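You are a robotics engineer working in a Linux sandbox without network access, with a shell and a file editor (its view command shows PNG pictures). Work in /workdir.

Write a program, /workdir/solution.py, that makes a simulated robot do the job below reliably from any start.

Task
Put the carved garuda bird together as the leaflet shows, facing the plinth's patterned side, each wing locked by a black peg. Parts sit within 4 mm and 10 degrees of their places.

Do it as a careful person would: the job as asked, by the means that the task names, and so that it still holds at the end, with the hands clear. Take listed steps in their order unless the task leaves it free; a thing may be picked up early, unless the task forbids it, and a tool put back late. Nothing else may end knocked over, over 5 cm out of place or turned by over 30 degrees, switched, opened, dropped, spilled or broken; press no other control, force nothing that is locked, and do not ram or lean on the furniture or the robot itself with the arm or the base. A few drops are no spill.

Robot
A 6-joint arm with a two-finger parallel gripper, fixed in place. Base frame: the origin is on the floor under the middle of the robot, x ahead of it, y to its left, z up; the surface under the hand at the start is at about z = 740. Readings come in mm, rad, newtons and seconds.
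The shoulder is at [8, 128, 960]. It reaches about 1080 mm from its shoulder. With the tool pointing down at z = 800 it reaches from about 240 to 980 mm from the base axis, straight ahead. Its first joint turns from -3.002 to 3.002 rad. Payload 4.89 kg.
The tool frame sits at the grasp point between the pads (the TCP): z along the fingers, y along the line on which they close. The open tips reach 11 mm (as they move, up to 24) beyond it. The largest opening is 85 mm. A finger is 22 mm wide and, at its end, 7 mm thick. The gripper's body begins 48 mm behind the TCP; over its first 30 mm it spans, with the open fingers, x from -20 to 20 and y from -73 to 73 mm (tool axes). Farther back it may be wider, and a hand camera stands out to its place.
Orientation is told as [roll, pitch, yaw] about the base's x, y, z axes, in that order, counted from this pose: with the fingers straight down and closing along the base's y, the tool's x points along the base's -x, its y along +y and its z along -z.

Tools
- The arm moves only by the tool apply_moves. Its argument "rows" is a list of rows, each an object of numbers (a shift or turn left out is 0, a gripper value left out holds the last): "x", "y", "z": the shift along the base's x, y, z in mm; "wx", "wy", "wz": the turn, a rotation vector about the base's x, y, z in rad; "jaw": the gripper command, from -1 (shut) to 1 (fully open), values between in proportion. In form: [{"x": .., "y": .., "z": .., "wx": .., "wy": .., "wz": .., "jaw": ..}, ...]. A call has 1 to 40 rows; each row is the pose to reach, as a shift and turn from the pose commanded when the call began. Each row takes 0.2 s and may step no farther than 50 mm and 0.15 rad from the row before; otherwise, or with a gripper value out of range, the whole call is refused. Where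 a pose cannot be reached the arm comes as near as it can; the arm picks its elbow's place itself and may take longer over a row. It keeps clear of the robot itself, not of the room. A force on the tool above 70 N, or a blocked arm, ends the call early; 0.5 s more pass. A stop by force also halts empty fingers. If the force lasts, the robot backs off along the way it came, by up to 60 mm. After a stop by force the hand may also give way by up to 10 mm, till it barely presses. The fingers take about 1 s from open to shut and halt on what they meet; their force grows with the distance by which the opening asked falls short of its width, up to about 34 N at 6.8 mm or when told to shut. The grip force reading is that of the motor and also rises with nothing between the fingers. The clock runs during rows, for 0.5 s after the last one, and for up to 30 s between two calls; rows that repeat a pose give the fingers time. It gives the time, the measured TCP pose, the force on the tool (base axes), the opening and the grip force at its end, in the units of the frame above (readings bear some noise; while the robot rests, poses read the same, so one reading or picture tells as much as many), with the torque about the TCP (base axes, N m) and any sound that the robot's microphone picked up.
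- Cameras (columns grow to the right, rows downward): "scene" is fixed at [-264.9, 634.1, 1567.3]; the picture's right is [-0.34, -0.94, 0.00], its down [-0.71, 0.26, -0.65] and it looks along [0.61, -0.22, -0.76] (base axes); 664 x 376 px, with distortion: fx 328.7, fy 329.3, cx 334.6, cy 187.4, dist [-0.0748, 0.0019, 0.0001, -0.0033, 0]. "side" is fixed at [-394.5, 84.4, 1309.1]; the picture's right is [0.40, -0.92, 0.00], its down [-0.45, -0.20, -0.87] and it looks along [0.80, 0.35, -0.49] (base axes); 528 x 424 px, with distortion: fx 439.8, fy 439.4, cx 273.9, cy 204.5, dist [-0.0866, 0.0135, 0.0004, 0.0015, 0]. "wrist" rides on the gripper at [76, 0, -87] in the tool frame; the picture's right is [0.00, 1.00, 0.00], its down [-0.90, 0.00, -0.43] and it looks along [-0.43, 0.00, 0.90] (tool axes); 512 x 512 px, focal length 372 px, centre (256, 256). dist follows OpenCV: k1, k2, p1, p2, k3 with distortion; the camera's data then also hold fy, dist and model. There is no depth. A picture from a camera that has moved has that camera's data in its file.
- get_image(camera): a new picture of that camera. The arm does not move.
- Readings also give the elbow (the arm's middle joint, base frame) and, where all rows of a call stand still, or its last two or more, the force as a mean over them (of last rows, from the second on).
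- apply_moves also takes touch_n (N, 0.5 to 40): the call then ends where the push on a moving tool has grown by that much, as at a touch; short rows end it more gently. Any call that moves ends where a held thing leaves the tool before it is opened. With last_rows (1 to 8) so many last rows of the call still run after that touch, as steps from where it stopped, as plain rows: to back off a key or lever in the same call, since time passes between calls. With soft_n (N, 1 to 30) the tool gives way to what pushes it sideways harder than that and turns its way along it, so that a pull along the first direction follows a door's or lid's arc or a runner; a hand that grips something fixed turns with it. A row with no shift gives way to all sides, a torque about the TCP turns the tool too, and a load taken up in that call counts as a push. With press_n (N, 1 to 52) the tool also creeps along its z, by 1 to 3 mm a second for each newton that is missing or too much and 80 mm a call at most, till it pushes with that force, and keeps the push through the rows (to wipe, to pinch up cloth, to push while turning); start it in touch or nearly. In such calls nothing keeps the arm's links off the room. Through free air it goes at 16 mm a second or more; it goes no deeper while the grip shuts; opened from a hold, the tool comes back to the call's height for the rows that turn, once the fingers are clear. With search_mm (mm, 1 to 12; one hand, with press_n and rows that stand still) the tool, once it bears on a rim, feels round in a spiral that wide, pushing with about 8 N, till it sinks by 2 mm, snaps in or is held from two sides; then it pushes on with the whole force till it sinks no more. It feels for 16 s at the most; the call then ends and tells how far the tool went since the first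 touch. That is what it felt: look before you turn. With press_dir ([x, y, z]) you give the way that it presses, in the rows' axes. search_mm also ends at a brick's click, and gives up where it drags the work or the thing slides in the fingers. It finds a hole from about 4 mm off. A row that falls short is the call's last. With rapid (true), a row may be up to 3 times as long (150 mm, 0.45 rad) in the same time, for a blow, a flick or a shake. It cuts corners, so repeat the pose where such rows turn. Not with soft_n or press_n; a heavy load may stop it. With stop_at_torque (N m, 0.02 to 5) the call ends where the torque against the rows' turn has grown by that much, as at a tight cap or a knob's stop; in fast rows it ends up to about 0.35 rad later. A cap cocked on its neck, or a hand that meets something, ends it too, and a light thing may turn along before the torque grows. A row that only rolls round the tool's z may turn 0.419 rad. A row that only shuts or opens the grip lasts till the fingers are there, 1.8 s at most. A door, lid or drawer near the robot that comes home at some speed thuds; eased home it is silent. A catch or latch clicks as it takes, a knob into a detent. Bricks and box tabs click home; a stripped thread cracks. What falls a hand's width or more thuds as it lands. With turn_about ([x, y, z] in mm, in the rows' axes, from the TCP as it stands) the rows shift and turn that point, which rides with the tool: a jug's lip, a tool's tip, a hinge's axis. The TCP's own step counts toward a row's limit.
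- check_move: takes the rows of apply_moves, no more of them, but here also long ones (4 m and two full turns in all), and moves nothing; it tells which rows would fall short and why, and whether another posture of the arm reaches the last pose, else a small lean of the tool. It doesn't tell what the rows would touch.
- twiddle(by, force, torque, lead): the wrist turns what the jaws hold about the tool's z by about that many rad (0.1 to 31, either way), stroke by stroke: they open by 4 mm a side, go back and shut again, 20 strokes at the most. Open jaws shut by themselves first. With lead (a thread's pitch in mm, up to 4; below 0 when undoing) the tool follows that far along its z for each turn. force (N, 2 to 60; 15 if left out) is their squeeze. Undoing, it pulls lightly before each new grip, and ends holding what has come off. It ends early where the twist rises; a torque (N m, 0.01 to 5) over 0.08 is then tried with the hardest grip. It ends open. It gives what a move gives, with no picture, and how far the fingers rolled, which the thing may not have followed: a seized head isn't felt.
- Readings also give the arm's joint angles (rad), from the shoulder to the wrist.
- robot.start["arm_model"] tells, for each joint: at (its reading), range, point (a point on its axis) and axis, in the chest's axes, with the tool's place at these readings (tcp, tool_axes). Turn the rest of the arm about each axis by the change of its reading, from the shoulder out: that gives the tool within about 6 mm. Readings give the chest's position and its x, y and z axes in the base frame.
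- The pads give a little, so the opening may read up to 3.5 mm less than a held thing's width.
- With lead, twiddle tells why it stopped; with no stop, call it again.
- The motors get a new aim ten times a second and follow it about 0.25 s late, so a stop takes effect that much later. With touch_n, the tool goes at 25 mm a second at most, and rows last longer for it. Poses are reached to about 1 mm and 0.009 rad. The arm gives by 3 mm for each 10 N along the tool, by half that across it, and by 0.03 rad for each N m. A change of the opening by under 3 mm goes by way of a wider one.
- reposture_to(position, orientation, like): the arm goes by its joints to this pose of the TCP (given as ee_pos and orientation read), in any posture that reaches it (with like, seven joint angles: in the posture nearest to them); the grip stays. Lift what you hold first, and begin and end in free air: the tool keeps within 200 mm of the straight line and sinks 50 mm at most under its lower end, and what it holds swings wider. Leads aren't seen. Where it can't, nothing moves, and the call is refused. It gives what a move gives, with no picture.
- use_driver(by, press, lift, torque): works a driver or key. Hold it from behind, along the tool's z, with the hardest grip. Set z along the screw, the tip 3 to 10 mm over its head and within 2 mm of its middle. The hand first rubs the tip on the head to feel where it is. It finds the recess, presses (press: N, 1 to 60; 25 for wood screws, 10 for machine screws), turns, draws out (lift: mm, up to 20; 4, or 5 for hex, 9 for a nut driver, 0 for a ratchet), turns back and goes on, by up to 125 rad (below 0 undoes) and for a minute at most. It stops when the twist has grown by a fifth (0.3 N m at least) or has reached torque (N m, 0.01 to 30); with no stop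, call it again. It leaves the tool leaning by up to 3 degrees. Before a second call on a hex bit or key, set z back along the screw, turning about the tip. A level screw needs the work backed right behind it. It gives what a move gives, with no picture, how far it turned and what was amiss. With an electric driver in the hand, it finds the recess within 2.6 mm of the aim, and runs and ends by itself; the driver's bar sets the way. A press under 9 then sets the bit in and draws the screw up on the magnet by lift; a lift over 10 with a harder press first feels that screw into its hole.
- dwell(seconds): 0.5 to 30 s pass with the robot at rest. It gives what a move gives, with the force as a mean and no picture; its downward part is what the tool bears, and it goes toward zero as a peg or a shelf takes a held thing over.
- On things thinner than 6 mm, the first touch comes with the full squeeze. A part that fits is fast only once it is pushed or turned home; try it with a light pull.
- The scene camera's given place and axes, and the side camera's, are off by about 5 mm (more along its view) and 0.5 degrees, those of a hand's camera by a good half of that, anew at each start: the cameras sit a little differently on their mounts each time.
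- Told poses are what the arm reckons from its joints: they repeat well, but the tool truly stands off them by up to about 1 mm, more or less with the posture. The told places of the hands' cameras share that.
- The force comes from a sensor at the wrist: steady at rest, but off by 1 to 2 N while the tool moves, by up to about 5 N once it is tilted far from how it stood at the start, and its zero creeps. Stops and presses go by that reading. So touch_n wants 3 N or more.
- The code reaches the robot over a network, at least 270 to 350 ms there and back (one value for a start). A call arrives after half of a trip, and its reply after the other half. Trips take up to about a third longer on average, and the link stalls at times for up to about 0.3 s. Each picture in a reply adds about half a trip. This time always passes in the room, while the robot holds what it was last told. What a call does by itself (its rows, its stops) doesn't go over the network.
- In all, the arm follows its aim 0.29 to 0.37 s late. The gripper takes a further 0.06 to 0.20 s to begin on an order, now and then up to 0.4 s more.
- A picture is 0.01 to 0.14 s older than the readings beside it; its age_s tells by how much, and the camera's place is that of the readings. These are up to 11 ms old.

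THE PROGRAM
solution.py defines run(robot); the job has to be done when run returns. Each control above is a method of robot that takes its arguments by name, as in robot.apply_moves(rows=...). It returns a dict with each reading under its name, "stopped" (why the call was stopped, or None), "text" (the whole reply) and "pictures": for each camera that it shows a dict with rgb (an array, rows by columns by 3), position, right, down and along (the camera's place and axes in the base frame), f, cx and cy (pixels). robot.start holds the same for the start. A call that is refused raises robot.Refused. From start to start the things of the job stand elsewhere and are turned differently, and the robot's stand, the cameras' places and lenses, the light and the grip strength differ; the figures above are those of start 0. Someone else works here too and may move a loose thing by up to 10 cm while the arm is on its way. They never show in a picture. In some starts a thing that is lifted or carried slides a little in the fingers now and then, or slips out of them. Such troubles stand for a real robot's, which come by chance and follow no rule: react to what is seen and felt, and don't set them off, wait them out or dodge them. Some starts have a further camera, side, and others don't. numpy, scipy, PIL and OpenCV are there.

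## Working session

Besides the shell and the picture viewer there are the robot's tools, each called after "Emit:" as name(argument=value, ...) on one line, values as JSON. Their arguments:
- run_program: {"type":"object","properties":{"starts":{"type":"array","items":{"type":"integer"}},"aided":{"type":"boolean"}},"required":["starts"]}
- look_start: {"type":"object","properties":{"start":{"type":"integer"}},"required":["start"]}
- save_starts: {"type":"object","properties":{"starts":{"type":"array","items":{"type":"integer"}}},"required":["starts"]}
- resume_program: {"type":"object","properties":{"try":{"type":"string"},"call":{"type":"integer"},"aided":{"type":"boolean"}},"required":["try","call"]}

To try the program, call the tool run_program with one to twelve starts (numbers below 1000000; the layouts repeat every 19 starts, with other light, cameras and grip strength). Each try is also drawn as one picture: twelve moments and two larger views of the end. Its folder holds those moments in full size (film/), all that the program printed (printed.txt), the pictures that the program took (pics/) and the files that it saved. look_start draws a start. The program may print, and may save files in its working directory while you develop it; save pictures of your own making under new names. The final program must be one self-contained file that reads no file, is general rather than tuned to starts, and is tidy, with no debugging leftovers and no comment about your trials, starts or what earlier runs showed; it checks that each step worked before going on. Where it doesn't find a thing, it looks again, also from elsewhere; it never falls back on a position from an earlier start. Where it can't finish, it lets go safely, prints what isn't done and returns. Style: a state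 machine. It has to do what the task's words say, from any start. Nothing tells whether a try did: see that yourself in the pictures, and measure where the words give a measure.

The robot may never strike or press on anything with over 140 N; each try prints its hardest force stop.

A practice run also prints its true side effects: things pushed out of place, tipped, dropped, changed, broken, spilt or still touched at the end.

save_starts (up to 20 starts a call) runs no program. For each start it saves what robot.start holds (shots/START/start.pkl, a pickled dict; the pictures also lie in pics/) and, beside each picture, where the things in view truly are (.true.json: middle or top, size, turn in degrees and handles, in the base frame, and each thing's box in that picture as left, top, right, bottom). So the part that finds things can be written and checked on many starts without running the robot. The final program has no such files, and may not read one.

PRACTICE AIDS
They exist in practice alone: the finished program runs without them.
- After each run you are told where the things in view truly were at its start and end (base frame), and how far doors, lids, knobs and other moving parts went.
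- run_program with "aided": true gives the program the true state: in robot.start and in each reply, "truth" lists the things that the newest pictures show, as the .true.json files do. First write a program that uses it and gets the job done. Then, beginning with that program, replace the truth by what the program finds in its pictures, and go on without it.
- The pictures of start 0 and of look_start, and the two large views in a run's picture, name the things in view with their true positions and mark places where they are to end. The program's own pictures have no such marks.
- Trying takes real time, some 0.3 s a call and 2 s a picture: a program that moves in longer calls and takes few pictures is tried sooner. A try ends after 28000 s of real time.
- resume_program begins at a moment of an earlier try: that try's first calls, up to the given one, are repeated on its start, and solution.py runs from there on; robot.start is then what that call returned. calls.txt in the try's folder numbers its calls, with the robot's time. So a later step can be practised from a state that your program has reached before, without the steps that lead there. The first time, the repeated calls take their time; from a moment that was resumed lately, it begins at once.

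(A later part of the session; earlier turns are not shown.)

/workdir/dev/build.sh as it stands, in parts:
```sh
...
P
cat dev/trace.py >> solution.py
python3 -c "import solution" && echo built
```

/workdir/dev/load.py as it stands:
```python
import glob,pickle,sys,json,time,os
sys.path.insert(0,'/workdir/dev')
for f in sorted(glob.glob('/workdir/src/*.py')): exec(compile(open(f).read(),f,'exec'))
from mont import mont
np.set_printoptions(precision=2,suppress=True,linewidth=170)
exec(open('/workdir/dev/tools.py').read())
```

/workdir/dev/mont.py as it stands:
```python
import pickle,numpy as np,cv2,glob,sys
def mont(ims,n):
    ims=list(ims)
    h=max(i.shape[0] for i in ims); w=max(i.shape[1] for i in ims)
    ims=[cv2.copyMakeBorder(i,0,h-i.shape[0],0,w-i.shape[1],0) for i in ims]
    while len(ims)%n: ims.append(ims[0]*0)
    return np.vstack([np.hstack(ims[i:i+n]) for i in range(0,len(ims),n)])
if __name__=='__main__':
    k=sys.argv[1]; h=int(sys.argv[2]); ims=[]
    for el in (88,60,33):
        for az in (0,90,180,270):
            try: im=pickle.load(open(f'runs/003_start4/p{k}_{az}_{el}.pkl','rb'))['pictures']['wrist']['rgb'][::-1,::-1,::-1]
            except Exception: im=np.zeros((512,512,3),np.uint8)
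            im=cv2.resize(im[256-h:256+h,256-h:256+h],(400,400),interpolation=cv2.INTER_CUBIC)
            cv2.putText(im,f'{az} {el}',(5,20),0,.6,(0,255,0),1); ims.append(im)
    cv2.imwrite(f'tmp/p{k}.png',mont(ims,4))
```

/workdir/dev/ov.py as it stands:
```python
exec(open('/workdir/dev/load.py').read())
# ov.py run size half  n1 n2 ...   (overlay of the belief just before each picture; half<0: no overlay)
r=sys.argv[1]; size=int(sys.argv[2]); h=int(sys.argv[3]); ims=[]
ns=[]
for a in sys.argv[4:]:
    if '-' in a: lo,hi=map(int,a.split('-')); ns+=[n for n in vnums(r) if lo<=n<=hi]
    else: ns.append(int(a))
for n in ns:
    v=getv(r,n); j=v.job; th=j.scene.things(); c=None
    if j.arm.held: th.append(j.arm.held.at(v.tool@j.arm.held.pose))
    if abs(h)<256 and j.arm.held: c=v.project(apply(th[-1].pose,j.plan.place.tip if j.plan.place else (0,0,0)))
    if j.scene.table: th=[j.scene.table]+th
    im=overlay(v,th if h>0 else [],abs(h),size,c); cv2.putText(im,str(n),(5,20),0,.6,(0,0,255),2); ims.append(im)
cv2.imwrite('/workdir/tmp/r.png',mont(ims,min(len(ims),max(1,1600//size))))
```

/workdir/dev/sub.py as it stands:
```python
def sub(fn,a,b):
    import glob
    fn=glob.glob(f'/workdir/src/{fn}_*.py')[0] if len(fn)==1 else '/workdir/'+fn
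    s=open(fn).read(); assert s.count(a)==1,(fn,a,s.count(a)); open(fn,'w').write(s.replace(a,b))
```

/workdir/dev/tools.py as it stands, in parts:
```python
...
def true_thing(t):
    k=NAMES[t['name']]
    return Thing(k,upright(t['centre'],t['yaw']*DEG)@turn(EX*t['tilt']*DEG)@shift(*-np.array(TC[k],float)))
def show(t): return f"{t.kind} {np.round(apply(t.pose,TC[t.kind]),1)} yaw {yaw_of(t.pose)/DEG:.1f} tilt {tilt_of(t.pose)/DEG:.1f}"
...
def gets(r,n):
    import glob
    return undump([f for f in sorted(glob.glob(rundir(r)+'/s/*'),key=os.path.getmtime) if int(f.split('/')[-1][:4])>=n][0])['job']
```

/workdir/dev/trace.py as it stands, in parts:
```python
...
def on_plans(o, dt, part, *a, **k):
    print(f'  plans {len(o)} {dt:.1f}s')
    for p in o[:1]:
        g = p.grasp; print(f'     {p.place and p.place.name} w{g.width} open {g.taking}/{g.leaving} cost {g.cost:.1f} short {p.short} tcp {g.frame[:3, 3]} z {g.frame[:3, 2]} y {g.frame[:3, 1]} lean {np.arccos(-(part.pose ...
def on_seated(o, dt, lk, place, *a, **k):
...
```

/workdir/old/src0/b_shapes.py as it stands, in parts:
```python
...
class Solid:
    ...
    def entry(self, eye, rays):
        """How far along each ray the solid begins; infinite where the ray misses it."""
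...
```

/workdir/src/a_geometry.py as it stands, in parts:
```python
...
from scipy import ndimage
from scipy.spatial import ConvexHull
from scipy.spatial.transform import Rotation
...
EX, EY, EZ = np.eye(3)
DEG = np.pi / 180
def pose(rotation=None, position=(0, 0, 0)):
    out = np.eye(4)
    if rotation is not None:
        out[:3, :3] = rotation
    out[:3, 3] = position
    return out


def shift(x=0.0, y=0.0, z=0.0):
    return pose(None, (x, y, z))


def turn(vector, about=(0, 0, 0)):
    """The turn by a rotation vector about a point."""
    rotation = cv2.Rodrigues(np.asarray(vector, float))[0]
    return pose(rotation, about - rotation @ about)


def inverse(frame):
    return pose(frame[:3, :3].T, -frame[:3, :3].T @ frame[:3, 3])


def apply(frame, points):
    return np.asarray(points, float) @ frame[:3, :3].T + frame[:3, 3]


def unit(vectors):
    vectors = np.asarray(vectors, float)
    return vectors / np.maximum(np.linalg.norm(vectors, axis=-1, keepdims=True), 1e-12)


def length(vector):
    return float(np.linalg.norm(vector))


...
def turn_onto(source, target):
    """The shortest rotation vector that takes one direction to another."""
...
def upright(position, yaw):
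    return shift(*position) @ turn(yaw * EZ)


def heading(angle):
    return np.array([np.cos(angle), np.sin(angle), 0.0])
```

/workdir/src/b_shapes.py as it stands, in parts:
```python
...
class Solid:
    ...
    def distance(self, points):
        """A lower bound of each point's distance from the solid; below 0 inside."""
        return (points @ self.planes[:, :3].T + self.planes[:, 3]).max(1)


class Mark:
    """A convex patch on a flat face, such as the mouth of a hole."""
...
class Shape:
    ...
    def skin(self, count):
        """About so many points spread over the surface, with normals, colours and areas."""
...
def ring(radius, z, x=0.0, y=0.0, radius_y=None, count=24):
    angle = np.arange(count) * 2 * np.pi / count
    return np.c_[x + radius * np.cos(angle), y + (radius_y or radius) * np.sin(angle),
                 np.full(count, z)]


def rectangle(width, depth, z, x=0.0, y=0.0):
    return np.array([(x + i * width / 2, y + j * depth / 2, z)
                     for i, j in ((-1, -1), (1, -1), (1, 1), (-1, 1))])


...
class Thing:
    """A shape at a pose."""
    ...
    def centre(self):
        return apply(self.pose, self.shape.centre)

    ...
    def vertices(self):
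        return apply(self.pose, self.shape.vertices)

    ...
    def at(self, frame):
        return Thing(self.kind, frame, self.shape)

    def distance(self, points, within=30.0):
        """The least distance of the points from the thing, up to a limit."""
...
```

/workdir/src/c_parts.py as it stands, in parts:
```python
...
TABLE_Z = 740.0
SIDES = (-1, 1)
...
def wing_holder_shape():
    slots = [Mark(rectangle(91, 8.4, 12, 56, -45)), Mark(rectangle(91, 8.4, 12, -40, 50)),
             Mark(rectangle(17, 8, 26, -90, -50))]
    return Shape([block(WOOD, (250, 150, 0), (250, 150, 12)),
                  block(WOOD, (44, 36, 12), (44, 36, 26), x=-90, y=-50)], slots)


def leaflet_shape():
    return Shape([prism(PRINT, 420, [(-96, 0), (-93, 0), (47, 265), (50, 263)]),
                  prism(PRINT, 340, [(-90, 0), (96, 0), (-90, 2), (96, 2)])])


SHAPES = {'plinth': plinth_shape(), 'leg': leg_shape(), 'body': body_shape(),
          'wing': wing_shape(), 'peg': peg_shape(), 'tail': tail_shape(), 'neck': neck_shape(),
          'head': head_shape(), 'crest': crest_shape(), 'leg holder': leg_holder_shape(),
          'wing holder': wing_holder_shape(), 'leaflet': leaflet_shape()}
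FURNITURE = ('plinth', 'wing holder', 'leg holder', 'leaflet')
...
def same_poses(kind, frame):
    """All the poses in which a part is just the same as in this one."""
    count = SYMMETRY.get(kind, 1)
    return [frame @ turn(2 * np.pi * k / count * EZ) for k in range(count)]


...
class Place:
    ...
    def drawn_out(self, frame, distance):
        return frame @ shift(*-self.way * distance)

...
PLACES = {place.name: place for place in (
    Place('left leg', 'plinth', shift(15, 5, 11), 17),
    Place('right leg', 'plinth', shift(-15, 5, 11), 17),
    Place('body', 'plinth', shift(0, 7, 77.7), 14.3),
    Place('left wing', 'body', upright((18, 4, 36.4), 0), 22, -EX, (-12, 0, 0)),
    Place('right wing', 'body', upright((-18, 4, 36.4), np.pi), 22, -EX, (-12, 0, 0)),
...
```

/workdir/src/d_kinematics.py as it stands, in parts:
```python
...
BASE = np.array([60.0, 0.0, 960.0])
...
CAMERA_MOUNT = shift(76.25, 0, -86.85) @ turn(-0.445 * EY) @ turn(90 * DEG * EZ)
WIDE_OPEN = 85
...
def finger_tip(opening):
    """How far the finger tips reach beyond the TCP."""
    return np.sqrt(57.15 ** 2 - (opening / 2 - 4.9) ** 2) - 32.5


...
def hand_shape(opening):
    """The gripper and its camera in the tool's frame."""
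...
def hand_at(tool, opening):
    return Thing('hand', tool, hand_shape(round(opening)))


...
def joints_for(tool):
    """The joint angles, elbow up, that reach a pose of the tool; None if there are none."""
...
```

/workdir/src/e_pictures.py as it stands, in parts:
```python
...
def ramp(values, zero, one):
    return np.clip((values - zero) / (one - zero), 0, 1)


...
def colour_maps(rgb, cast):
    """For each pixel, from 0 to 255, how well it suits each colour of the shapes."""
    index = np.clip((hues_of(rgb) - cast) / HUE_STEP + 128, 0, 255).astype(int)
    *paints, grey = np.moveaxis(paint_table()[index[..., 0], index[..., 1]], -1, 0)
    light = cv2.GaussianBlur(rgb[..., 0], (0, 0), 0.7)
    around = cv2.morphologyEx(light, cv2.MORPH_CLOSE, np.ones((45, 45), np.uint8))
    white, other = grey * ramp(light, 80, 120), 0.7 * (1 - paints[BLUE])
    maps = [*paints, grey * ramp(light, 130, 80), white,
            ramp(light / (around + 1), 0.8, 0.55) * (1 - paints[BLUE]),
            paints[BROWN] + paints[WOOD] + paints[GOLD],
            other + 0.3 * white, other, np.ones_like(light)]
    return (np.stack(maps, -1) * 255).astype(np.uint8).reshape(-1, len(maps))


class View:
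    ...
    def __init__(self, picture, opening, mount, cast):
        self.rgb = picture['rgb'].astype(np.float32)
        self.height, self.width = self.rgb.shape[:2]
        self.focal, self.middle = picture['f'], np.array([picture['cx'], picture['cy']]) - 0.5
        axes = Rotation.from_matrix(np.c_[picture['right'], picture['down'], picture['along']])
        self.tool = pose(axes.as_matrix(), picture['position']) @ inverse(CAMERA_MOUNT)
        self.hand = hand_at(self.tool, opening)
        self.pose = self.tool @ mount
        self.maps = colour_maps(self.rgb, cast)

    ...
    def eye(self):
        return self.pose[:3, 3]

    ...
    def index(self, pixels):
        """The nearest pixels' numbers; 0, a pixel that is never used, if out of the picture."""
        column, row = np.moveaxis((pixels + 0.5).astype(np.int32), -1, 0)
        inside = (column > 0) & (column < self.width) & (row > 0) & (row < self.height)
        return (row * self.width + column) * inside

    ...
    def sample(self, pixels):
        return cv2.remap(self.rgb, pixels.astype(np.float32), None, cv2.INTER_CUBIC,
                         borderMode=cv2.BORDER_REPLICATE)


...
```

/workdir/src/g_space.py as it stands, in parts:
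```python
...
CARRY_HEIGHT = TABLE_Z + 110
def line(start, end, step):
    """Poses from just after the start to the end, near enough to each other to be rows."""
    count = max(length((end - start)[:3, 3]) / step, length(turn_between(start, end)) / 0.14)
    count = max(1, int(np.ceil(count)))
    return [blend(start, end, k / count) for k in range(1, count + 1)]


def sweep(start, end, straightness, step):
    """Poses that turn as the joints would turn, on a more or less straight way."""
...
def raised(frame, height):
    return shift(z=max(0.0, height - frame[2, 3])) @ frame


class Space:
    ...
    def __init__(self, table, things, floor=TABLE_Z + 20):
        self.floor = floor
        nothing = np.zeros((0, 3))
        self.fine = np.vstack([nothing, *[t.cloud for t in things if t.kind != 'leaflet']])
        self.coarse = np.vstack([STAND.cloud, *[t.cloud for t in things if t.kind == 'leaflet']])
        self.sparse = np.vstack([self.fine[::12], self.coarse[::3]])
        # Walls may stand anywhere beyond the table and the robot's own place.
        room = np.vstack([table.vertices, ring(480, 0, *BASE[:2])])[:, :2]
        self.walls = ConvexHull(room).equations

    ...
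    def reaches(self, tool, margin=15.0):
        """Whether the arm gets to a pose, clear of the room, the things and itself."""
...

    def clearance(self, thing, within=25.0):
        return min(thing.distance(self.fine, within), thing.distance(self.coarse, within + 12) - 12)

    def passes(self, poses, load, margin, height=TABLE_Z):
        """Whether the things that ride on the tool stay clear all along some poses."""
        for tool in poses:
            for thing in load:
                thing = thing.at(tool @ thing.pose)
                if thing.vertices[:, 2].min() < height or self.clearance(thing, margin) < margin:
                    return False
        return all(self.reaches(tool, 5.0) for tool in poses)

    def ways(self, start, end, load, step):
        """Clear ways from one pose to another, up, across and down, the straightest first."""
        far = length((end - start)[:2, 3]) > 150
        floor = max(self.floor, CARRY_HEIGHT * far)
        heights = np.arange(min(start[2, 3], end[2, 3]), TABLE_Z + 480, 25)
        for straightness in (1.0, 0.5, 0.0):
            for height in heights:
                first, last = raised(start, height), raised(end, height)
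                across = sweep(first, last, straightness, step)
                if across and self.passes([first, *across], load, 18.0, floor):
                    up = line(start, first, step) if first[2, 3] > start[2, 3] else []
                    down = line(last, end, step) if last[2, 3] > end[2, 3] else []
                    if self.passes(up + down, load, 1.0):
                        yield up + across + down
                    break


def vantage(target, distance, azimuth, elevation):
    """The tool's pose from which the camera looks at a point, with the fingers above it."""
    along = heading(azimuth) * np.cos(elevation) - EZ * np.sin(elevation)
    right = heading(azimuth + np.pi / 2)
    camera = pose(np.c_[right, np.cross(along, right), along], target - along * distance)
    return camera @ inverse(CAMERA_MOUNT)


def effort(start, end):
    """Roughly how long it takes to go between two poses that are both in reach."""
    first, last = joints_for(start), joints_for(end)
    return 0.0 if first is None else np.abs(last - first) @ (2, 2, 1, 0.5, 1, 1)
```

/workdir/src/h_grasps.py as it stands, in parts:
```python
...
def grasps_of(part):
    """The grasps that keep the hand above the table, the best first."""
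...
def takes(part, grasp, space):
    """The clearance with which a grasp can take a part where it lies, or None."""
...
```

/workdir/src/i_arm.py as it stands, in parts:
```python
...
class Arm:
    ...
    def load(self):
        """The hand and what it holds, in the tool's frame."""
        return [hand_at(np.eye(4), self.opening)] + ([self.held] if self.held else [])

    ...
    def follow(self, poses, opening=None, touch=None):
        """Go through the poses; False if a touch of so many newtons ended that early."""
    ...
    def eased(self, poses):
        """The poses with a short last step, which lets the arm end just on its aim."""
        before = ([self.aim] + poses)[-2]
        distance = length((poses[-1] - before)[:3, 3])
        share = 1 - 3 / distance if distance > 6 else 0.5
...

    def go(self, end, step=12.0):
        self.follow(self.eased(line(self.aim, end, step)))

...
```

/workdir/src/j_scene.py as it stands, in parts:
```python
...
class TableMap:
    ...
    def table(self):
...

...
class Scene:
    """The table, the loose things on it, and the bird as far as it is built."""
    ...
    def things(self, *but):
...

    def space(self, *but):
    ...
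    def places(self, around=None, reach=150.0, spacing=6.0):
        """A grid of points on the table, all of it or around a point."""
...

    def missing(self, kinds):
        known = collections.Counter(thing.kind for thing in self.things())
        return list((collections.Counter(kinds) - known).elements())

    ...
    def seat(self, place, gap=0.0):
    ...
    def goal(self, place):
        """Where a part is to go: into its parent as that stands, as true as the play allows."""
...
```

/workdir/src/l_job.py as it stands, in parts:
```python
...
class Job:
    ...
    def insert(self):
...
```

```bash
cd /workdir && grep -n "== PICK tail" runs/011*/log.txt; dev/lg 011 400 9999 | sed -n '/== PICK tail/,$p' | grep -vE "check q|HAVE|\[review|search" | head -70; grep "check q" runs/011*/log.txt | cut -c1-150 | awk 'NR%3==0' | head -20; python3 dev/ov.py 11 400 256 400-420 512-530
```

```text
315:== PICK tail #400 clock 572.3 cpu 29 real 181
== PICK tail #400 clock 572.3 cpu 29 real 181
 #401 look eye [578. 411. 957.]
 best 0.73 [pick 1] tail [653.9 401.2 807. ] yaw -9.7 tilt 0.0 | err [-0.1 -0.8 -0. ] tyaw -9 ttilt 0
 #402 move 12 [ -0.4 0.2 -45.3] j9.0 t8 -> [654.3, 401.8, 824.8] F[0.6, 1.0, 1.2] w31.3 
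 #403 move 1 [0. 0. 0.] j-1.0 tNone -> [654.3, 401.7, 824.9] F[0.9, 1.2, 0.9] w6.8 
 #404 look eye [578. 412. 912.]
 best 0.78 [fit_held 1] tail [653.9 401.4 807. ] yaw -9.3 tilt 0.0 | err [-0.1 -0.6 -0. ] tyaw -10 ttilt 0
== CARRY tail #404 clock 578.1 cpu 30 real 186
 #405 move 5 [ 0. 0. 45.] j9.0 tNone -> [654.0, 401.7, 870.0] F[-0.3, 1.2, 0.3] w6.8 
 #407 move 17 [-226.5 157.7 101.8] j9.0 tNone -> [601.7, 438.3, 994.0] F[-1.4, 2.8, 1.0] w0.0 row 9: the held thing left the tool; the commanded pose is now the measured 
CARRY: the tail slipped out of the fingers
== RECOVER tail #407 clock 583.7 cpu 30 real 190
 #408 move 5 [ 0. 0. 40.] j9.0 tNone -> [603.8, 436.3, 1033.9] F[0.4, 1.4, 0.6] w0.0 
== CHOOSE tail #408 clock 585.7 cpu 30 real 191
== SEARCH tail #408 clock 585.7 cpu 30 real 191
 #409 move 3 [ 0. 0. 56.] j9.0 tNone -> [603.0, 437.0, 1089.5] F[0.4, 1.5, 0.2] w0.0 
 #410 look eye [ 526. 443. 1176.]
 #412 move 18 [156. 125.6 -12.3] j1.0 tNone -> [758.9, 562.4, 1077.3] F[-1.4, 1.6, -1.2] w85.3 
 #413 look eye [ 771. 587. 1190.]
 #415 move 6 [-204.8 -58. 1.5] j1.0 tNone -> [554.6, 504.4, 1079.6] F[-0.6, 1.0, -0.5] w85.3 
 #416 look eye [ 578. 549. 1184.]
 #418 move 7 [-247.1 2.8 -0.3] j1.0 tNone -> [306.6, 507.2, 1078.6] F[-0.2, 1.6, -0.4] w85.3 
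 #419 look eye [ 318. 556. 1183.]
 #421 move 7 [-194.4 120. 0.3] j1.0 tNone -> [112.8, 627.4, 1079.6] F[0.0, 1.3, -0.2] w85.3 
 #422 look eye [ 97. 675. 1184.]
 #424 move 6 [-186.9 -2.6 -0.4] j1.0 tNone -> [-74.3, 624.5, 1078.5] F[-0.4, 1.4, 0.9] w85.3 
 #425 look eye [-101. 667. 1183.]
 #427 move 12 [373.9 243.8 0.3] j1.0 tNone -> [300.2, 868.0, 1079.4] F[-0.9, 1.8, -0.2] w85.3 
 #428 look eye [ 298. 918. 1184.]
 #430 move 20 [ 502.4 -649.4 -2. ] j1.0 tNone -> [802.4, 218.4, 1076.7] F[-0.1, 1.4, -1.8] w85.3 
 #431 look eye [ 825. 234. 1190.]
 #433 move 23 [-791.3 580. 0.3] j1.0 tNone -> [11.0, 799.2, 1077.8] F[-1.8, 1.2, -0.3] w85.3 
 #434 look eye [ 1. 825. 1190.]
 #508 move 10 [ -98.1 -371.3 1.4] j1.0 tNone -> [-87.1, 427.6, 1079.1] F[-0.3, 0.7, 1.2] w85.3 
 #509 look eye [-137. 438. 1183.]
 #511 move 17 [627.1 309.6 -1.6] j1.0 tNone -> [540.4, 737.0, 1076.8] F[-2.0, 1.3, -0.3] w85.3 
 #512 look eye [ 538. 765. 1190.]
 #514 move 11 [-106.3 -412.5 1.5] j1.0 tNone -> [433.4, 324.4, 1078.6] F[-0.1, 1.3, -0.8] w85.3 
 #515 look eye [ 457. 369. 1183.]
 #517 move 14 [488.5 74.5 -1.5] j1.0 tNone -> [922.4, 399.2, 1077.2] F[-0.2, 1.4, -1.2] w85.3 
 #518 look eye [ 945. 414. 1190.]
 mount [-2.29 -0.33 -0.23] [-0.11 0.15 0.14] missing []
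== CHOOSE tail #518 clock 667.1 cpu 34 real 245
== LOCATE tail #518 clock 667.1 cpu 34 real 245
 #520 move 18 [-225.9 92. -235.1] j1.0 tNone -> [696.3, 491.4, 841.9] F[1.8, 0.4, 1.5] w85.3 
 #521 look eye [695. 598. 885.]
 #523 move 12 [-12.8 -39.3 12.1] j1.0 tNone -> [683.8, 451.7, 854.5] F[1.0, 1.5, 0.7] w85.3 
 #524 look eye [610. 491. 935.]
 #526 move 11 [-27.6 -30.6 -12.1] j1.0 tNone -> [656.0, 421.3, 842.6] F[-0.5, 0.5, -1.3] w85.3 
 #527 look eye [564. 365. 887.]
 like 0.84 [locate] tail [698.1 443.5 763.2] yaw -69.6 tilt 99.5 | err [ 0.1 -0.5 -0.8] tyaw -65 ttilt 99
 like 0.84 [locate] tail [698.1 443.5 763.2] yaw -69.6 tilt 99.5 | err [ 0.1 -0.5 -0.8] tyaw -65 ttilt 99
 plans 0 0.2s
LOCATE: the tail is out of reach
== GIVE_UP tail #527 clock 682.6 cpu 35 real 254
Not done: tail, neck, head, crest
END DONE undone ['tail', 'neck', 'head', 'crest'] clock 682.6 cpu 35 real 254 MB 236
    #437 check q [1.315, -0.357, 2.072, 1.97, 1.43, 2.642] would fall short: row 9, 10 (row 9: the arm would meet the robot's body; short by 44.0 mm a
    #440 check q [1.349, -0.258, 1.988, 2.029, 1.482, 2.882] would fall short: row 8, 9, 10 (row 8: the arm would meet the robot's body; short by 4.0 
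    #443 check q [1.292, -0.355, 2.06, 1.919, 1.376, 2.386] would fall short: row 9, 10 (row 9: the arm would meet the robot's body; short by 39.0 mm 
    #446 check q [1.276, -0.345, 2.041, 1.853, 1.336, 2.131] would fall short: row 9, 10 (row 9: the arm would meet the robot's body; short by 33.0 mm
    #449 check q [1.267, -0.33, 2.016, 1.781, 1.313, 1.88] would fall short: row 9, 10 (row 9: the arm would meet the robot's body; short by 24.0 mm a
    #452 check q [1.263, -0.318, 1.995, 1.702, 1.308, 1.622] would fall short: row 10, 11 (row 10: the arm would meet the robot's body; short by 17.0 
    #455 check q [1.348, -0.293, 1.731, 1.697, 1.438, 2.674] would fall short: row 9, 10 (row 9: the arm would meet the robot's body; short by 21.0 mm
    #458 check q [1.266, -0.306, 1.976, 1.624, 1.319, 1.36] would fall short: row 12, 13 (row 12: the arm would meet the robot's body; short by 12.0 m
    #461 check q [1.357, -0.292, 1.736, 1.725, 1.499, 2.912] would fall short: row 9, 10 (row 9: the arm would meet the robot's body; short by 22.0 mm
    #464 check q [1.276, -0.29, 1.953, 1.555, 1.346, 1.106] would fall short: row 14, 15 (row 14: the arm would meet the robot's body; short by 5.0 mm
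    #467 check q [1.169, -0.37, 2.081, 1.978, 1.452, 2.731] would fall short: row 9, 10 (row 9: the arm would meet the robot's body; short by 37.0 mm 
    #470 check q [1.198, -0.364, 2.083, 2.004, 1.519, 2.986] would fall short: row 9, 10 (row 9: the arm would meet the robot's body; short by 32.0 mm
    #473 check q [1.145, -0.37, 2.072, 1.932, 1.393, 2.474] would fall short: row 9, 10 (row 9: the arm would meet the robot's body; short by 38.0 mm 
    #476 check q [1.126, -0.363, 2.055, 1.87, 1.348, 2.219] would fall short: row 10, 11 (row 10: the arm would meet the robot's body; short by 36.0 m
    #479 check q [1.114, -0.35, 2.033, 1.8, 1.319, 1.965] would fall short: row 10, 11 (row 10: the arm would meet the robot's body; short by 32.0 mm 
    #482 check q [1.109, -0.331, 2.006, 1.726, 1.308, 1.717] would fall short: row 11, 12 (row 11: the arm would meet the robot's body; short by 24.0 
    #485 check q [1.197, -0.305, 1.74, 1.705, 1.458, 2.757] would fall short: row 10, 11 (row 10: the arm would meet the robot's body; short by 8.0 mm
    #488 check q [1.107, -0.323, 1.989, 1.645, 1.314, 1.451] would fall short: row 11, 12 (row 11: the arm would meet the robot's body; short by 23.0 
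    #491 check q [1.189, -0.304, 1.731, 1.664, 1.402, 2.518] would fall short: row 10, 11 (row 10: the arm would meet the robot's body; short by 8.0 m
    #494 check q [1.112, -0.308, 1.968, 1.573, 1.335, 1.194] would fall short: row 13, 14 (row 13: the arm would meet the robot's body; short by 16.0 
```

View /workdir/tmp/r.png

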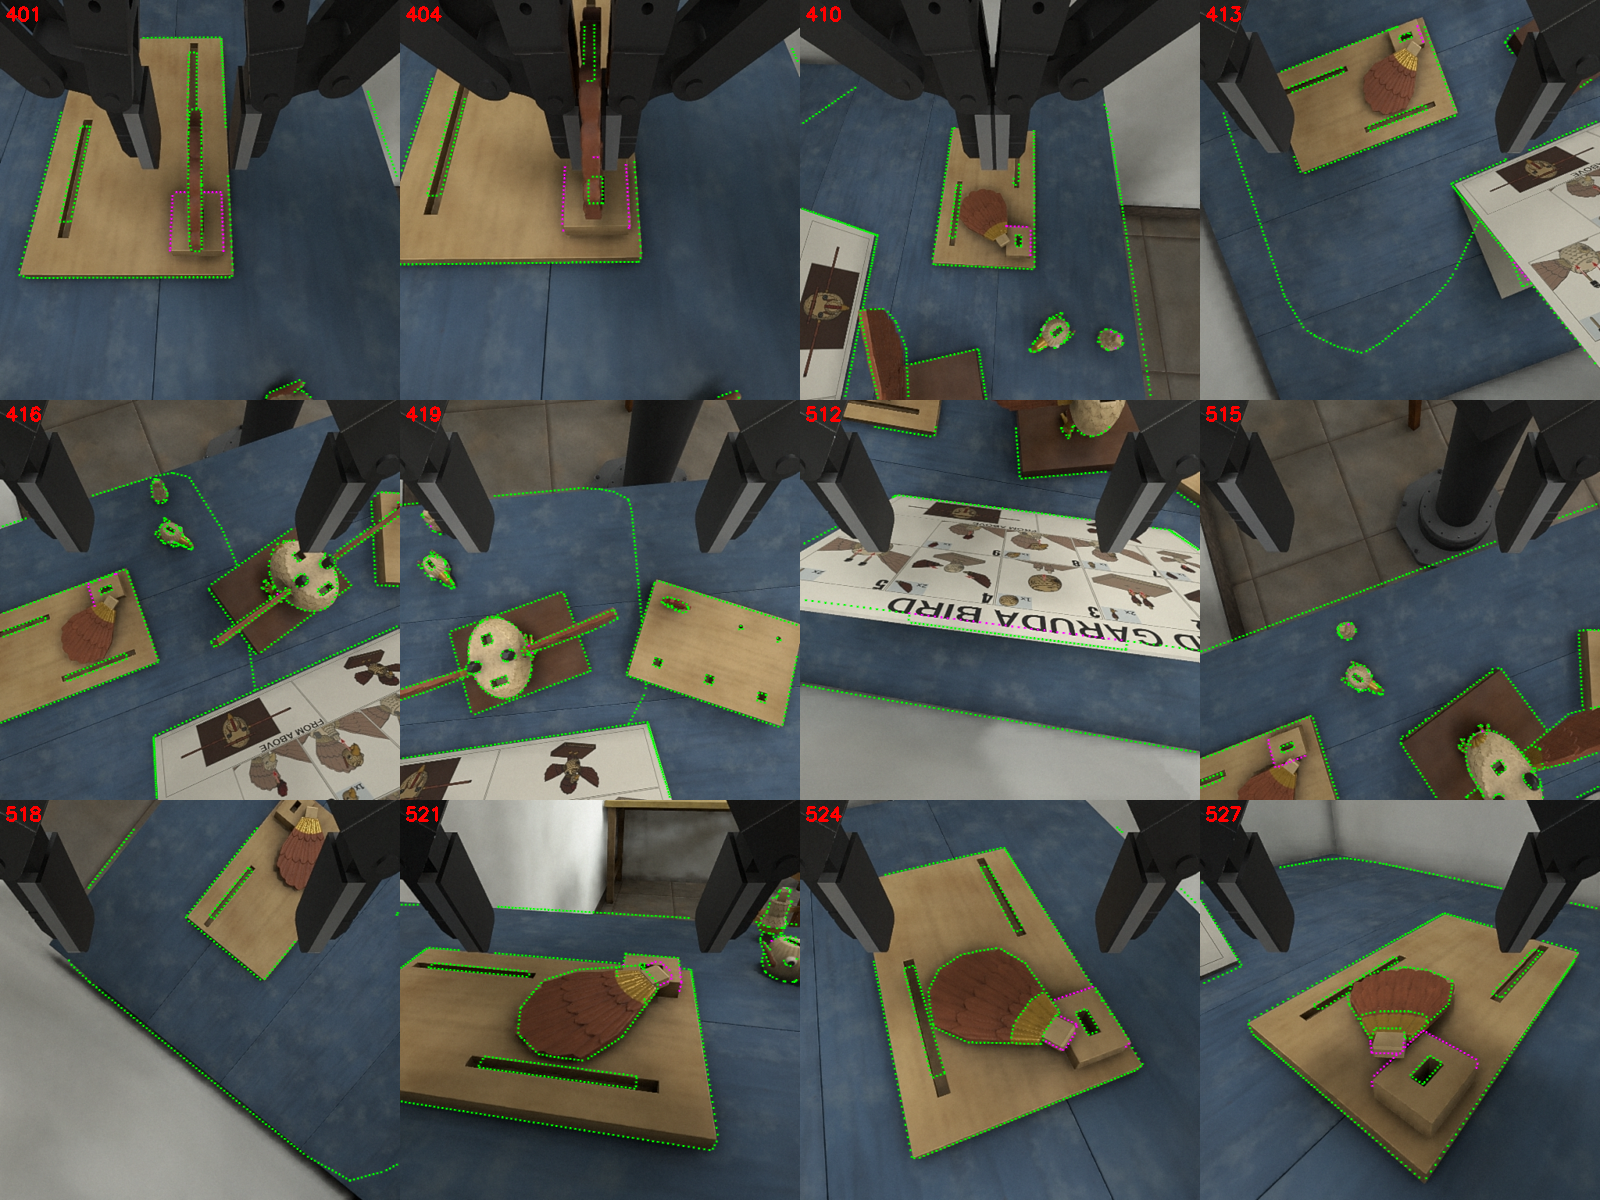

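```bash
cd /workdir && cat > dev/t10.py <<'E'
exec(open('/workdir/dev/load.py').read())
j=gets(11,527); part=j.part; sc=j.scene; sp=sc.space(part); print(show(part))
G=grasps_of(part); print(len(G),collections.Counter(g.width for g in G))
ok=[g for g in G if takes(part,g,sp)]; print(len(ok))
for g in [g for g in G if g.width>20][:12]:
    T=part.pose@g.frame
    print(g.cost.round(1),g.frame[:3,3],g.frame[:3,2],hand_at(T,g.width+2).distance(part.cloud,1),sp.clearance(hand_at(T,g.width),6.),sp.reaches(T),hand_at(T,85).distance(part.cloud,3))
for g in ok[:200:10]:
    print(g.frame[:3,2],[(round(sp.clearance(hand_at(s@g.frame,g.width)),1),sp.reaches(s@g.frame),joints_for(s@g.frame)) for s in same_poses('tail',sc.goal(PLACES['tail']))])
E
python3 dev/t10.py
```

```text
tail [698.1 443.5 763.2] yaw -69.6 tilt 99.5
46 Counter({75: 46})
16
5.2 [  0.   -10.08  71.3 ] [0.   0.97 0.26] 0.9999999999999787 1.1656623981078837 True 3.0
5.2 [  0.   -10.08  71.3 ] [0.   0.97 0.26] 0.9999999999999716 1.1656623981079974 False 3.0
5.4 [  0.   -11.38  76.13] [0.   0.97 0.26] 0.9999999999999645 2.346779817311102 True 3.0
5.4 [  0.   -11.38  76.13] [0.   0.97 0.26] 0.9999999999999645 2.346779817311088 False 3.0
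5.4 [  0.   -10.44  69.  ] [0. 1. 0.] 0.9999999999999503 2.635216220439901 True 3.0
5.4 [  0.   -10.44  69.  ] [ 0.  1. -0.] 0.9999999999999503 2.635216220439787 False 3.0
5.7 [  0.   -12.75  78.55] [0.   0.97 0.26] 0.9999999999999645 3.9533274589485927 True 3.0
5.7 [ 0.   -8.77 63.68] [0.   0.97 0.26] 1.0 1.0271896423952 True 3.0
5.7 [ 0.   -8.77 63.68] [0.   0.97 0.26] 1.0 1.0271896423950864 False 3.0
5.7 [  0.   -12.75  78.55] [0.   0.97 0.26] 0.9999999999999645 3.9533274589485217 False 3.0
5.7 [  0.   -11.14  66.3 ] [0. 1. 0.] 1.0 3.335216220439719 True 3.0
5.7 [  0.   -11.14  66.3 ] [ 0.  1. -0.] 1.0 3.335216220439719 False 3.0
[0.   0.97 0.26] [(np.float64(0.4), False, None), (np.float64(-50.9), False, None)]
[0.   0.97 0.26] [(np.float64(0.0), False, None), (np.float64(-53.6), False, None)]
```

```bash
cd /workdir && python3 - <<'E'
import sys; sys.path.insert(0,'dev')
from sub import sub
s=open('src/g_space.py').read()
a=s.index('    def clearance(self'); b=s.index('def vantage')
s=s[:a]+'''    def clearance(self, thing, within=25.0):
        corners = thing.vertices
        return min(thing.distance(self.fine, within), thing.distance(self.coarse, within + 10) - 10,
                   *[board.distance(corners, within) for board in self.boards])

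    def passes(self, poses, load, margin, height=TABLE_Z):
        """Whether the things that ride on the tool stay clear all along some poses."""
        for tool in poses:
            for thing in load:
                thing = thing.at(tool @ thing.pose)
                if thing.vertices[:, 2].min() < height or self.clearance(thing, margin) < margin - 1e-6:
                    return False
        return all(self.reaches(tool, 5.0) for tool in poses)

    def in_the_open(self, tool, load):
        """A pose, backed along the fingers till nothing is above it; or None."""
        for distance in range(0, 181, 20):
            backed = tool @ shift(z=-distance)
            if distance and not self.passes([backed], load, 1.0):
                break
            if self.passes([shift(z=up) @ backed for up in (10, 25, 45, 70, 100)], load, 1.0):
                return backed
        return None

    def ways(self, start, end, load, step):
        """Clear ways from one pose to another, up, across and down, the straightest first."""
        out, into = (next(frame for frame in (self.in_the_open(tool, load), tool) if frame is not None)
                     for tool in (start, end))
        floor = max(self.floor, CARRY_HEIGHT * (length((into - out)[:2, 3]) > 150))
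        for straightness in (1.0, 0.5, 0.0):
            for height in np.arange(min(out[2, 3], into[2, 3]), TABLE_Z + 480, 20):
                first, last = raised(out, height), raised(into, height)
                across = sweep(first, last, straightness, step)
                if across and self.passes([first, *across], load, 18.0, floor):
                    up = line(start, out, step) + line(out, first, step)
                    down = line(last, into, step) + line(into, end, step)
                    if self.passes(up + down, load, 1.0):
                        yield up + across + down
                    break


'''+s[b:]
s=s.replace('''    def in_the_open(self, tool, load):
        """A pose, backed along the fingers till nothing is above it; or None."""''','''    def in_the_open(self, tool, load):
        """A pose, backed along the fingers if that brings it out from under something."""''').replace('''                return backed
        return None''','''                return backed
        return tool''').replace('''        out, into = (next(frame for frame in (self.in_the_open(tool, load), tool) if frame is not None)
                     for tool in (start, end))
''','''        out, into = self.in_the_open(start, load), self.in_the_open(end, load)
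''')
s=s.replace("    count = max(1, int(np.ceil(count)))\n","    count = int(np.ceil(count - 1e-6))\n")
s=s.replace("        self.sparse =","        self.boards = [t for t in things if t.kind in FURNITURE]\n        self.sparse =")
open('src/g_space.py','w').write(s)
sub('i',"self.follow(self.eased(line(self.aim, end, step)))","self.follow(self.eased(line(self.aim, end, step) or [end]))")
sub('e',"self.rgb = picture['rgb'].astype(np.float32)","self.rgb = picture['rgb']")
sub('e',"""cv2.INTER_CUBIC,
                         borderMode=cv2.BORDER_REPLICATE)""","""cv2.INTER_CUBIC,
                         borderMode=cv2.BORDER_REPLICATE).astype(np.float32)""")
sub('e',"light = cv2.GaussianBlur(rgb[..., 0], (0, 0), 0.7)","light = cv2.GaussianBlur(rgb[..., 0].astype(np.float32), (0, 0), 0.7)")
sub('c',"""Mark(rectangle(91, 8.4, 12, 56, -45)), Mark(rectangle(91, 8.4, 12, -40, 50)),""","""Mark(rectangle(105, 8.4, 12, 57, -45)), Mark(rectangle(105, 8.4, 12, -42, 50)),""")
sub('c',"""[(-96, 0), (-93, 0), (47, 265), (50, 263)]""","""[(-96, 0), (-93, 0), (52, 265), (55, 263)]""")
E
cat > src/h_grasps.py <<'E'


# ----------------------------------------------------------------------------
# Grasps that suit both where a part lies and where it is to go.
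# ----------------------------------------------------------------------------

# Where a part can be pinched: the middle, the line of closing (None for any line across
# a round part), the width, and how much worse than the best pinch that is.
PINCHES = {
    'leg': [((0, 0, 57), None, 22, 0), ((0, 0, 73), None, 8, 4)],
    'body': [((0, 0, 32), EX, 56, 0), ((0, 0, 20), EX, 56, 2),
             *[((x, y, 28), EZ, 56, 2) for x, y in ((0, -25), (0, 25), (-14, 0), (14, 0),
                                                    (-10, -23), (10, -23), (-10, 23), (10, 23))]],
    'wing': [((48, 0, 14), EY, 7, 0), ((65, 0, 30), EY, 7, 1), ((85, 0, 35), EY, 7, 2),
             ((100, 0, 62), EY, 7, 4), ((33, 0, 7), (-0.34, 0, 0.94), 48, 4),
             ((82, 0, 32), (-0.67, 0, 0.74), 68, 5), ((20, 0, 2), EZ, 36, 6)],
    'peg': [((0, 0, 37.5), None, 12, 0), ((0, 0, 16), None, 5, 5), ((0, 0, 23.5), EZ, 47, 7)],
    'tail': [((0, 0, 62), EY, 7, 0), ((0, 0, 80), EY, 7, 1), ((0, 0, 97), EY, 7, 3),
             ((0, 0, 74), EX, 75, 4), ((0, 0, 7), EX, 16, 7)],
    'neck': [((0, 0, 37), None, 20, 0), ((0, 0, 18), None, 25, 3), ((0, 0, 28), EZ, 56, 7)],
    'head': [((0, 0, 16), EX, 34, 0), ((0, -10, 14), EY, 60, 3), ((0, 0, 16), EZ, 32, 3)],
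    'crest': [((0, 0, 28), EY, 7, 0), ((0, 0, 28), EX, 42, 4), ((0, 0, 5), EX, 14, 6),
              ((0, 0, 22.5), EZ, 45, 7)]}

# Where on the pad the pinch lies: across it, back from its tip, and how much worse that is.
PAD_SPOTS = [(0, 14, 0), (0, 9, 0.2), (0, 6, 0.5), (0, 4, 1), (0, 2.2, 3),
             *[(side * x, back, cost) for side in SIDES
               for x, back, cost in ((5, 4, 1.2), (7.7, 3.3, 1.5), (9.5, 1.5, 5))]]
APPROACH = 45.0
STAND_OFF = 25.0
LOOSE_DEPTH = {'peg': 12.0}


class Grasp:
    """The tool's pose in a part's frame, with what it takes to come and go."""

    def __init__(self, frame, point, width, cost):
        self.frame, self.point, self.width, self.cost = frame, point, width, cost
        self.opening, self.lift, self.likeness = WIDE_OPEN, 0.0, 0.0


class Plan:
    """A grasp, and where and how far to open it again: at a place, or on the table."""

    def __init__(self, grasp, goal, opening, place=None, short=0.0):
        self.grasp, self.goal, self.opening = copy.copy(grasp), goal, opening
        self.place, self.short = place, short


def lean_cost(tool):
    return (np.arccos(np.clip(-tool[2, 2], -1, 1)) / (45 * DEG)) ** 2


def blindness(grasp, point):
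    """How much worse a grasp is because the camera has a point behind the fingers."""
    point, pinch = apply(inverse(grasp.frame @ CAMERA_MOUNT), [point, grasp.point])
    return 5 * ramp(point[1] / point[2] - pinch[1] / pinch[2], -0.08, 0.05)


def above_table(tool, opening):
    return (hand_shape(opening).vertices @ tool[2, :3]).min() + tool[2, 3] - TABLE_Z


def closing_lines(part, axis):
    if axis is not None:
        return [side * unit(axis) for side in SIDES]
    if abs(part.pose[2, 2]) > 0.94:
        return [heading(angle * DEG) for angle in range(0, 360, 30)]
    level = unit(np.cross(part.pose[2, :3], EZ))
    return [side * apply(turn(angle * DEG * EZ), level) for side in SIDES for angle in (0, -20, 20)]


def grasps_of(part):
    """The grasps that keep the hand above the table, the best first."""
    grasps, sunk = [], max(0.0, TABLE_Z - part.vertices[:, 2].min())
    for point, axis, width, cost in PINCHES[part.kind]:
        for closing in closing_lines(part, axis):
            across = unit(np.cross(closing, -EZ if abs(closing[2]) < 0.6 else EY))
            pinch = pose(np.c_[across, closing, np.cross(across, closing)], point)
            for angle, (x, back, extra) in itertools.product(range(0, 360, 15), PAD_SPOTS):
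                frame = pinch @ turn(angle * DEG * EY) @ shift(-x, 0, back - finger_tip(width))
                tool = part.pose @ frame
                if tool[2, 2] < 0 and above_table(tool, width) + sunk > 0.7:
                    price = cost + extra + lean_cost(tool) + 3 * abs(tool[2, 1])
                    grasps.append(Grasp(frame, np.array(point, float), width, price))
    return sorted(grasps, key=lambda grasp: grasp.cost)


def room_to_open(part, grasp, space, extras):
    """The first opening with which the hand can come and go, and its clearance; or None."""
    tool = part.pose @ grasp.frame
    backed = [tool @ shift(z=-distance) for distance in (0, 12, 27, APPROACH)]
    if not (space.reaches(tool) and space.reaches(backed[-1])):
        return None
    clearance = space.clearance(hand_at(tool, grasp.width), 6.0)
    for extra in extras if clearance > 0.6 else ():
        opening = min(WIDE_OPEN, grasp.width + extra)
        hands = [hand_at(frame, opening) for frame in backed]
        least = min(space.clearance(hand, clearance) for hand in hands)
        if (least > min(clearance - 0.1, extra / 5)
                and all(hand.distance(part.cloud, 2) > 1 for hand in hands)):
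            return opening, least
    return None


def takes(part, grasp, space):
    """The clearance with which a grasp can take a part where it lies, or None."""
    tool, shut = part.pose @ grasp.frame, [hand_at(np.eye(4), grasp.width)]
    room = (hand_at(tool, grasp.width + 2).distance(part.cloud, 1) > 0
            and room_to_open(part, grasp, space, (24, 14, 8)))
    lifts = room and list(itertools.takewhile(
        lambda lift: space.passes([shift(z=lift) @ tool], shut, 0.6), (5, 12, 25)))
    if not lifts:
        return None
    grasp.opening, grasp.lift = room[0], lifts[-1]
    return room[1]


def leaves(part, grasp, place, goal, space):
    """A plan to fit a part at a place with a grasp, and its clearance; or None."""
    for short in np.arange(0, LOOSE_DEPTH.get(part.kind, 0) + 1, 3):
        frame = place.drawn_out(goal, short)
        room = (above_table(frame @ grasp.frame, grasp.width) > 5
                and room_to_open(part.at(frame), grasp, space, (16, 10, 6)))
        way_in = [place.drawn_out(goal, out) @ grasp.frame
                  for out in np.linspace(short, place.depth + STAND_OFF, 5)]
        if room and space.passes(way_in, [hand_at(np.eye(4), grasp.width)], 1.0):
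            return Plan(grasp, goal, room[0], place, short), room[1]
    return None


def fitting_plans(part, goals, space, most=60):
    """Plans that take a part straight to one of some places, the best first."""
    options = []
    for grasp, (place, poses) in itertools.product(grasps_of(part), goals.items()):
        if (place.tip - grasp.point) @ place.way > place.depth:
            cost = grasp.cost + blindness(grasp, place.tip) + lean_cost(poses[0] @ grasp.frame)
            options += [(cost, grasp, place, goal) for goal in poses]
    plans, taken = [], functools.cache(lambda grasp: takes(part, grasp, space))
    for cost, grasp, place, goal in sorted(options, key=lambda option: option[0]):
        if len(plans) >= most or (len(plans) >= 6 and cost > min(price for price, _ in plans)):
            break
        found = ((goal @ grasp.frame)[2, 2] < 0.1 and taken(grasp)
                 and leaves(part, grasp, place, goal, space))
        if found:
            plan, clearance = found
            roll = max(abs(joints_for(frame @ grasp.frame)[5])
                       for frame in (part.pose, place.drawn_out(goal, plan.short)))
            plans.append((cost + 2 / taken(grasp) + 3 / clearance + plan.short / 10
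                          + 6 / plan.opening + (roll / 2.7) ** 8, plan))
    return [plan for _, plan in sorted(plans, key=lambda entry: entry[0])]


@functools.cache
def rests(kind):
    """The poses in which a part stays put on a table at the origin, the most upright first."""
    shape, found = SHAPES[kind], []
    corners = shape.vertices - shape.skin(1500)[0].mean(0)
    planes = ConvexHull(corners).equations
    for plane in planes[np.argsort(-planes[:, 3])]:
        frame = turn(turn_onto(plane[:3], -EZ))
        rocked = (apply(frame, corners) @ unit(ring(0.05, -1, count=8)).T).max(0)
        if rocked.min() > -plane[3] and all(other[2, :3] @ frame[2, :3] < 0.8 for other in found):
            frame = frame @ shift(*-shape.centre)
            found.append(shift(z=-apply(frame, shape.vertices)[:, 2].min()) @ frame)
    return sorted(found, key=tilt_of)


def resting_plans(part, goals, space, spots):
    """Plans that set a part down for a new grasp; first those after which it can be fitted."""
    grasps = [grasp for grasp in grasps_of(part) if takes(part, grasp, space)]
    makeshifts = []
    for rest in rests(part.kind):
        level = [grasp for grasp in grasps
                 if above_table(shift(z=TABLE_Z) @ rest @ grasp.frame, grasp.width) > 0.5]
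        level.sort(key=lambda grasp: grasp.cost + lean_cost(rest @ grasp.frame))
        plans = []
        for grasp, spot, yaw in itertools.product(level[:12], spots, range(0, 360, 45)):
            goal = upright(spot, yaw * DEG) @ rest
            room = len(plans) < 8 and room_to_open(part.at(goal), grasp, space, (16, 10, 6))
            plans += [Plan(grasp, goal, room[0])] if room else []
        plans.sort(key=lambda plan: effort(part.pose @ plan.grasp.frame, plan.goal @ plan.grasp.frame))
        good = [plan for plan in plans[::2] if fitting_plans(part.at(plan.goal), goals, space, 1)]
        if good:
            return good
        makeshifts += plans[::-1]
    return makeshifts
E
python3 - <<'E'
import sys; sys.path.insert(0,'/workdir/dev')
from sub import sub
sub('j','''    def missing(self''','''    def free_spots(self, part, count=3):
        """Spots in easy reach, with room all round, at which to set a part down."""
        spots = self.places(spacing=20.0)
        edges = ConvexHull(self.table.vertices[:, :2]).equations
        others = np.vstack([thing.cloud for thing in self.things(part)])[:, :2]
        room = np.minimum(KDTree(others).query(spots)[0], -(spots @ edges[:, :2].T + edges[:, 2]).max(1))
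        merit = (np.minimum(room, part.shape.radius + 70)
                 - np.abs(np.linalg.norm(spots - BASE[:2], axis=1) - 560) / 8
                 - np.linalg.norm(spots - part.centre[:2], axis=1) / 40)
        chosen = []
        for _ in range(count):
            chosen.append(np.r_[spots[merit.argmax()], TABLE_Z])
            merit[np.linalg.norm(spots - chosen[-1][:2], axis=1) < 120] = -np.inf
        return chosen

    def missing(self''')
sub('a',"import ConvexHull","import ConvexHull, KDTree")
sub('dev/trace.py',"{g.taking}/{g.leaving}","{g.opening}/{p.opening} lift {g.lift}")
E
cat > dev/t11.py <<'E'
exec(open('/workdir/dev/load.py').read())
def true_scene(s,upto):
    sc=Scene(); seen={}
    for f in glob.glob(f'/workdir/shots/{s}/pics/*.true.json'):
        for t in json.load(open(f))['things']: seen[(t['name'],tuple(t['centre']))]=t
    th=[true_thing(t) for t in seen.values()]
    sc.table=gets(8,265).scene.table
    sc.bird['plinth']=[t for t in th if t.kind=='plinth'][0]; sc.loose=[t for t in th if t.kind!='plinth']
    src=None
    for n,p in PLACES.items():
        c=[t for t in sc.loose if t.kind==p.kind]
        if c: sc.loose.remove(c[0])
        if n==upto: src=c[0] if c else None; break
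        sc.bird[n]=Thing(p.kind,sc.seat(p))
    return sc,src
if __name__=='__main__':
  rng=np.random.default_rng(1)
  for name in sys.argv[2:]:
    place=PLACES[name]; kind=place.kind; R=rests(kind); print(name,[np.round(r[2,:3],1).tolist() for r in R]); res=collections.defaultdict(str); tmax=0
    for i in range(int(sys.argv[1])):
        s=rng.choice([0,1,2,3,4,5,6,7,8,9,11,12,13,15,16,17,18]); sc,src=true_scene(s,name)
        if src is None: continue
        r=i%len(R); sp=sc.space()
        while True:
            a=rng.random(); p=src.centre*a+sc.bird['plinth'].centre*(1-a)+rng.normal(size=3)*45; p[2]=740
            for b in sp.boards:
                if b.kind!='leaflet' and b.distance(p[None]+EZ*6)<-5: p[2]=740+b.shape.solids[0].high[2]
            part=Thing(kind,upright(p,rng.random()*7)@R[r])
            if sp.clearance(part.at(shift(z=1)@part.pose))>.5 and sc.table.distance(part.centre[None]*(1,1,0)+730*EZ)<-5: break
        sc.loose.append(part); goals={place:same_poses(kind,sc.goal(place))}
        t=time.time(); P=fitting_plans(part,goals,sp); c='D'
        if not P:
            P=resting_plans(part,goals,sp,sc.free_spots(part)); c='r' if P and fitting_plans(part.at(P[0].goal),goals,sp,1) else 'm' if P else 'X'
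        tmax=max(tmax,time.time()-t); res[r]+=c
    print('   ',dict(res),f'{tmax:.1f}s',flush=True)
E
(python3 dev/t11.py 24 "right leg" body "right wing" tail > tmp/a.txt 2>&1 & python3 dev/t11.py 24 "right peg" neck head crest > tmp/b.txt 2>&1; wait); cat tmp/a.txt tmp/b.txt
```

```text
Still running in the background as job /tmp/bash_jobs.1000/ac3c2f65ff3c (pid 2827).
```

```bash
cd /workdir && cat tmp/a.txt tmp/b.txt; ps aux | grep t11 | head
```

```text
right leg [[0.0, 0.0, 1.0], [0.0, 0.7, 0.8], [1.0, -0.1, 0.1], [-1.0, -0.1, 0.1], [0.4, -0.9, -0.1], [-0.4, -0.9, -0.1], [0.8, 0.6, -0.2], [-0.8, 0.6, -0.2], [0.3, 0.9, -0.3]]
    {0: 'DDD', 1: 'DDD', 2: 'DDD', 3: 'DDD', 4: 'Drr', 5: 'rrD', 6: 'rr', 7: 'DD', 8: 'rr'} 8.4s
right peg [[0.0, 0.0, 1.0], [-0.4, 0.9, 0.1], [0.4, 0.9, 0.1], [-0.9, 0.4, 0.1], [0.9, 0.4, 0.1], [-0.9, -0.4, 0.1], [-0.4, -0.9, 0.1], [0.4, -0.9, 0.1], [0.9, -0.4, 0.1], [0.0, -0.0, -1.0]]
    {0: 'DDD', 1: 'rmX', 2: 'DDD', 3: 'DDD', 4: 'DD', 5: 'Dr', 6: 'Dr', 7: 'XD', 8: 'XD', 9: 'rr'} 9.2s
neck [[0.0, 0.0, 1.0], [0.8, -0.6, -0.1], [-0.6, -0.8, -0.1], [0.6, 0.8, -0.1], [-0.8, 0.6, -0.1], [1.0, 0.1, -0.1], [-0.1, 1.0, -0.1], [0.1, -1.0, -0.1], [-1.0, -0.1, -0.1], [0.0, -0.0, -1.0]]
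    {0: 'DDD', 1: 'rDX', 2: 'DrD', 3: 'DDr', 4: 'DD', 5: 'XD', 6: 'rr', 7: 'rr', 8: 'DD', 9: 'rr'} 12.8s
head [[0.0, 0.0, 1.0], [0.9, 0.3, 0.2], [-0.9, 0.3, 0.2], [0.1, -1.0, 0.1], [0.9, 0.0, -0.5], [-0.9, 0.0, -0.5], [0.0, -0.0, -1.0]]
    {0: 'DDrD', 1: 'mrmr', 2: 'XXrm', 3: 'rDD', 4: 'mmX', 5: 'XmX', 6: 'Xrm'} 13.1s
crest [[0.0, 0.0, 1.0], [-0.9, 0.0, 0.5], [0.9, 0.0, 0.5], [-0.0, -1.0, -0.0], [-0.0, 1.0, -0.0], [-0.8, 0.0, -0.6], [0.8, 0.0, -0.6]]
    {0: 'DDDD', 1: 'rrrr', 2: 'DDDD', 3: 'DDD', 4: 'Drr', 5: 'Drr', 6: 'rrr'} 4.4s
agent     2858  0.0  0.0   4320  2668 ?        S    15:22   0:00 grep t11
```

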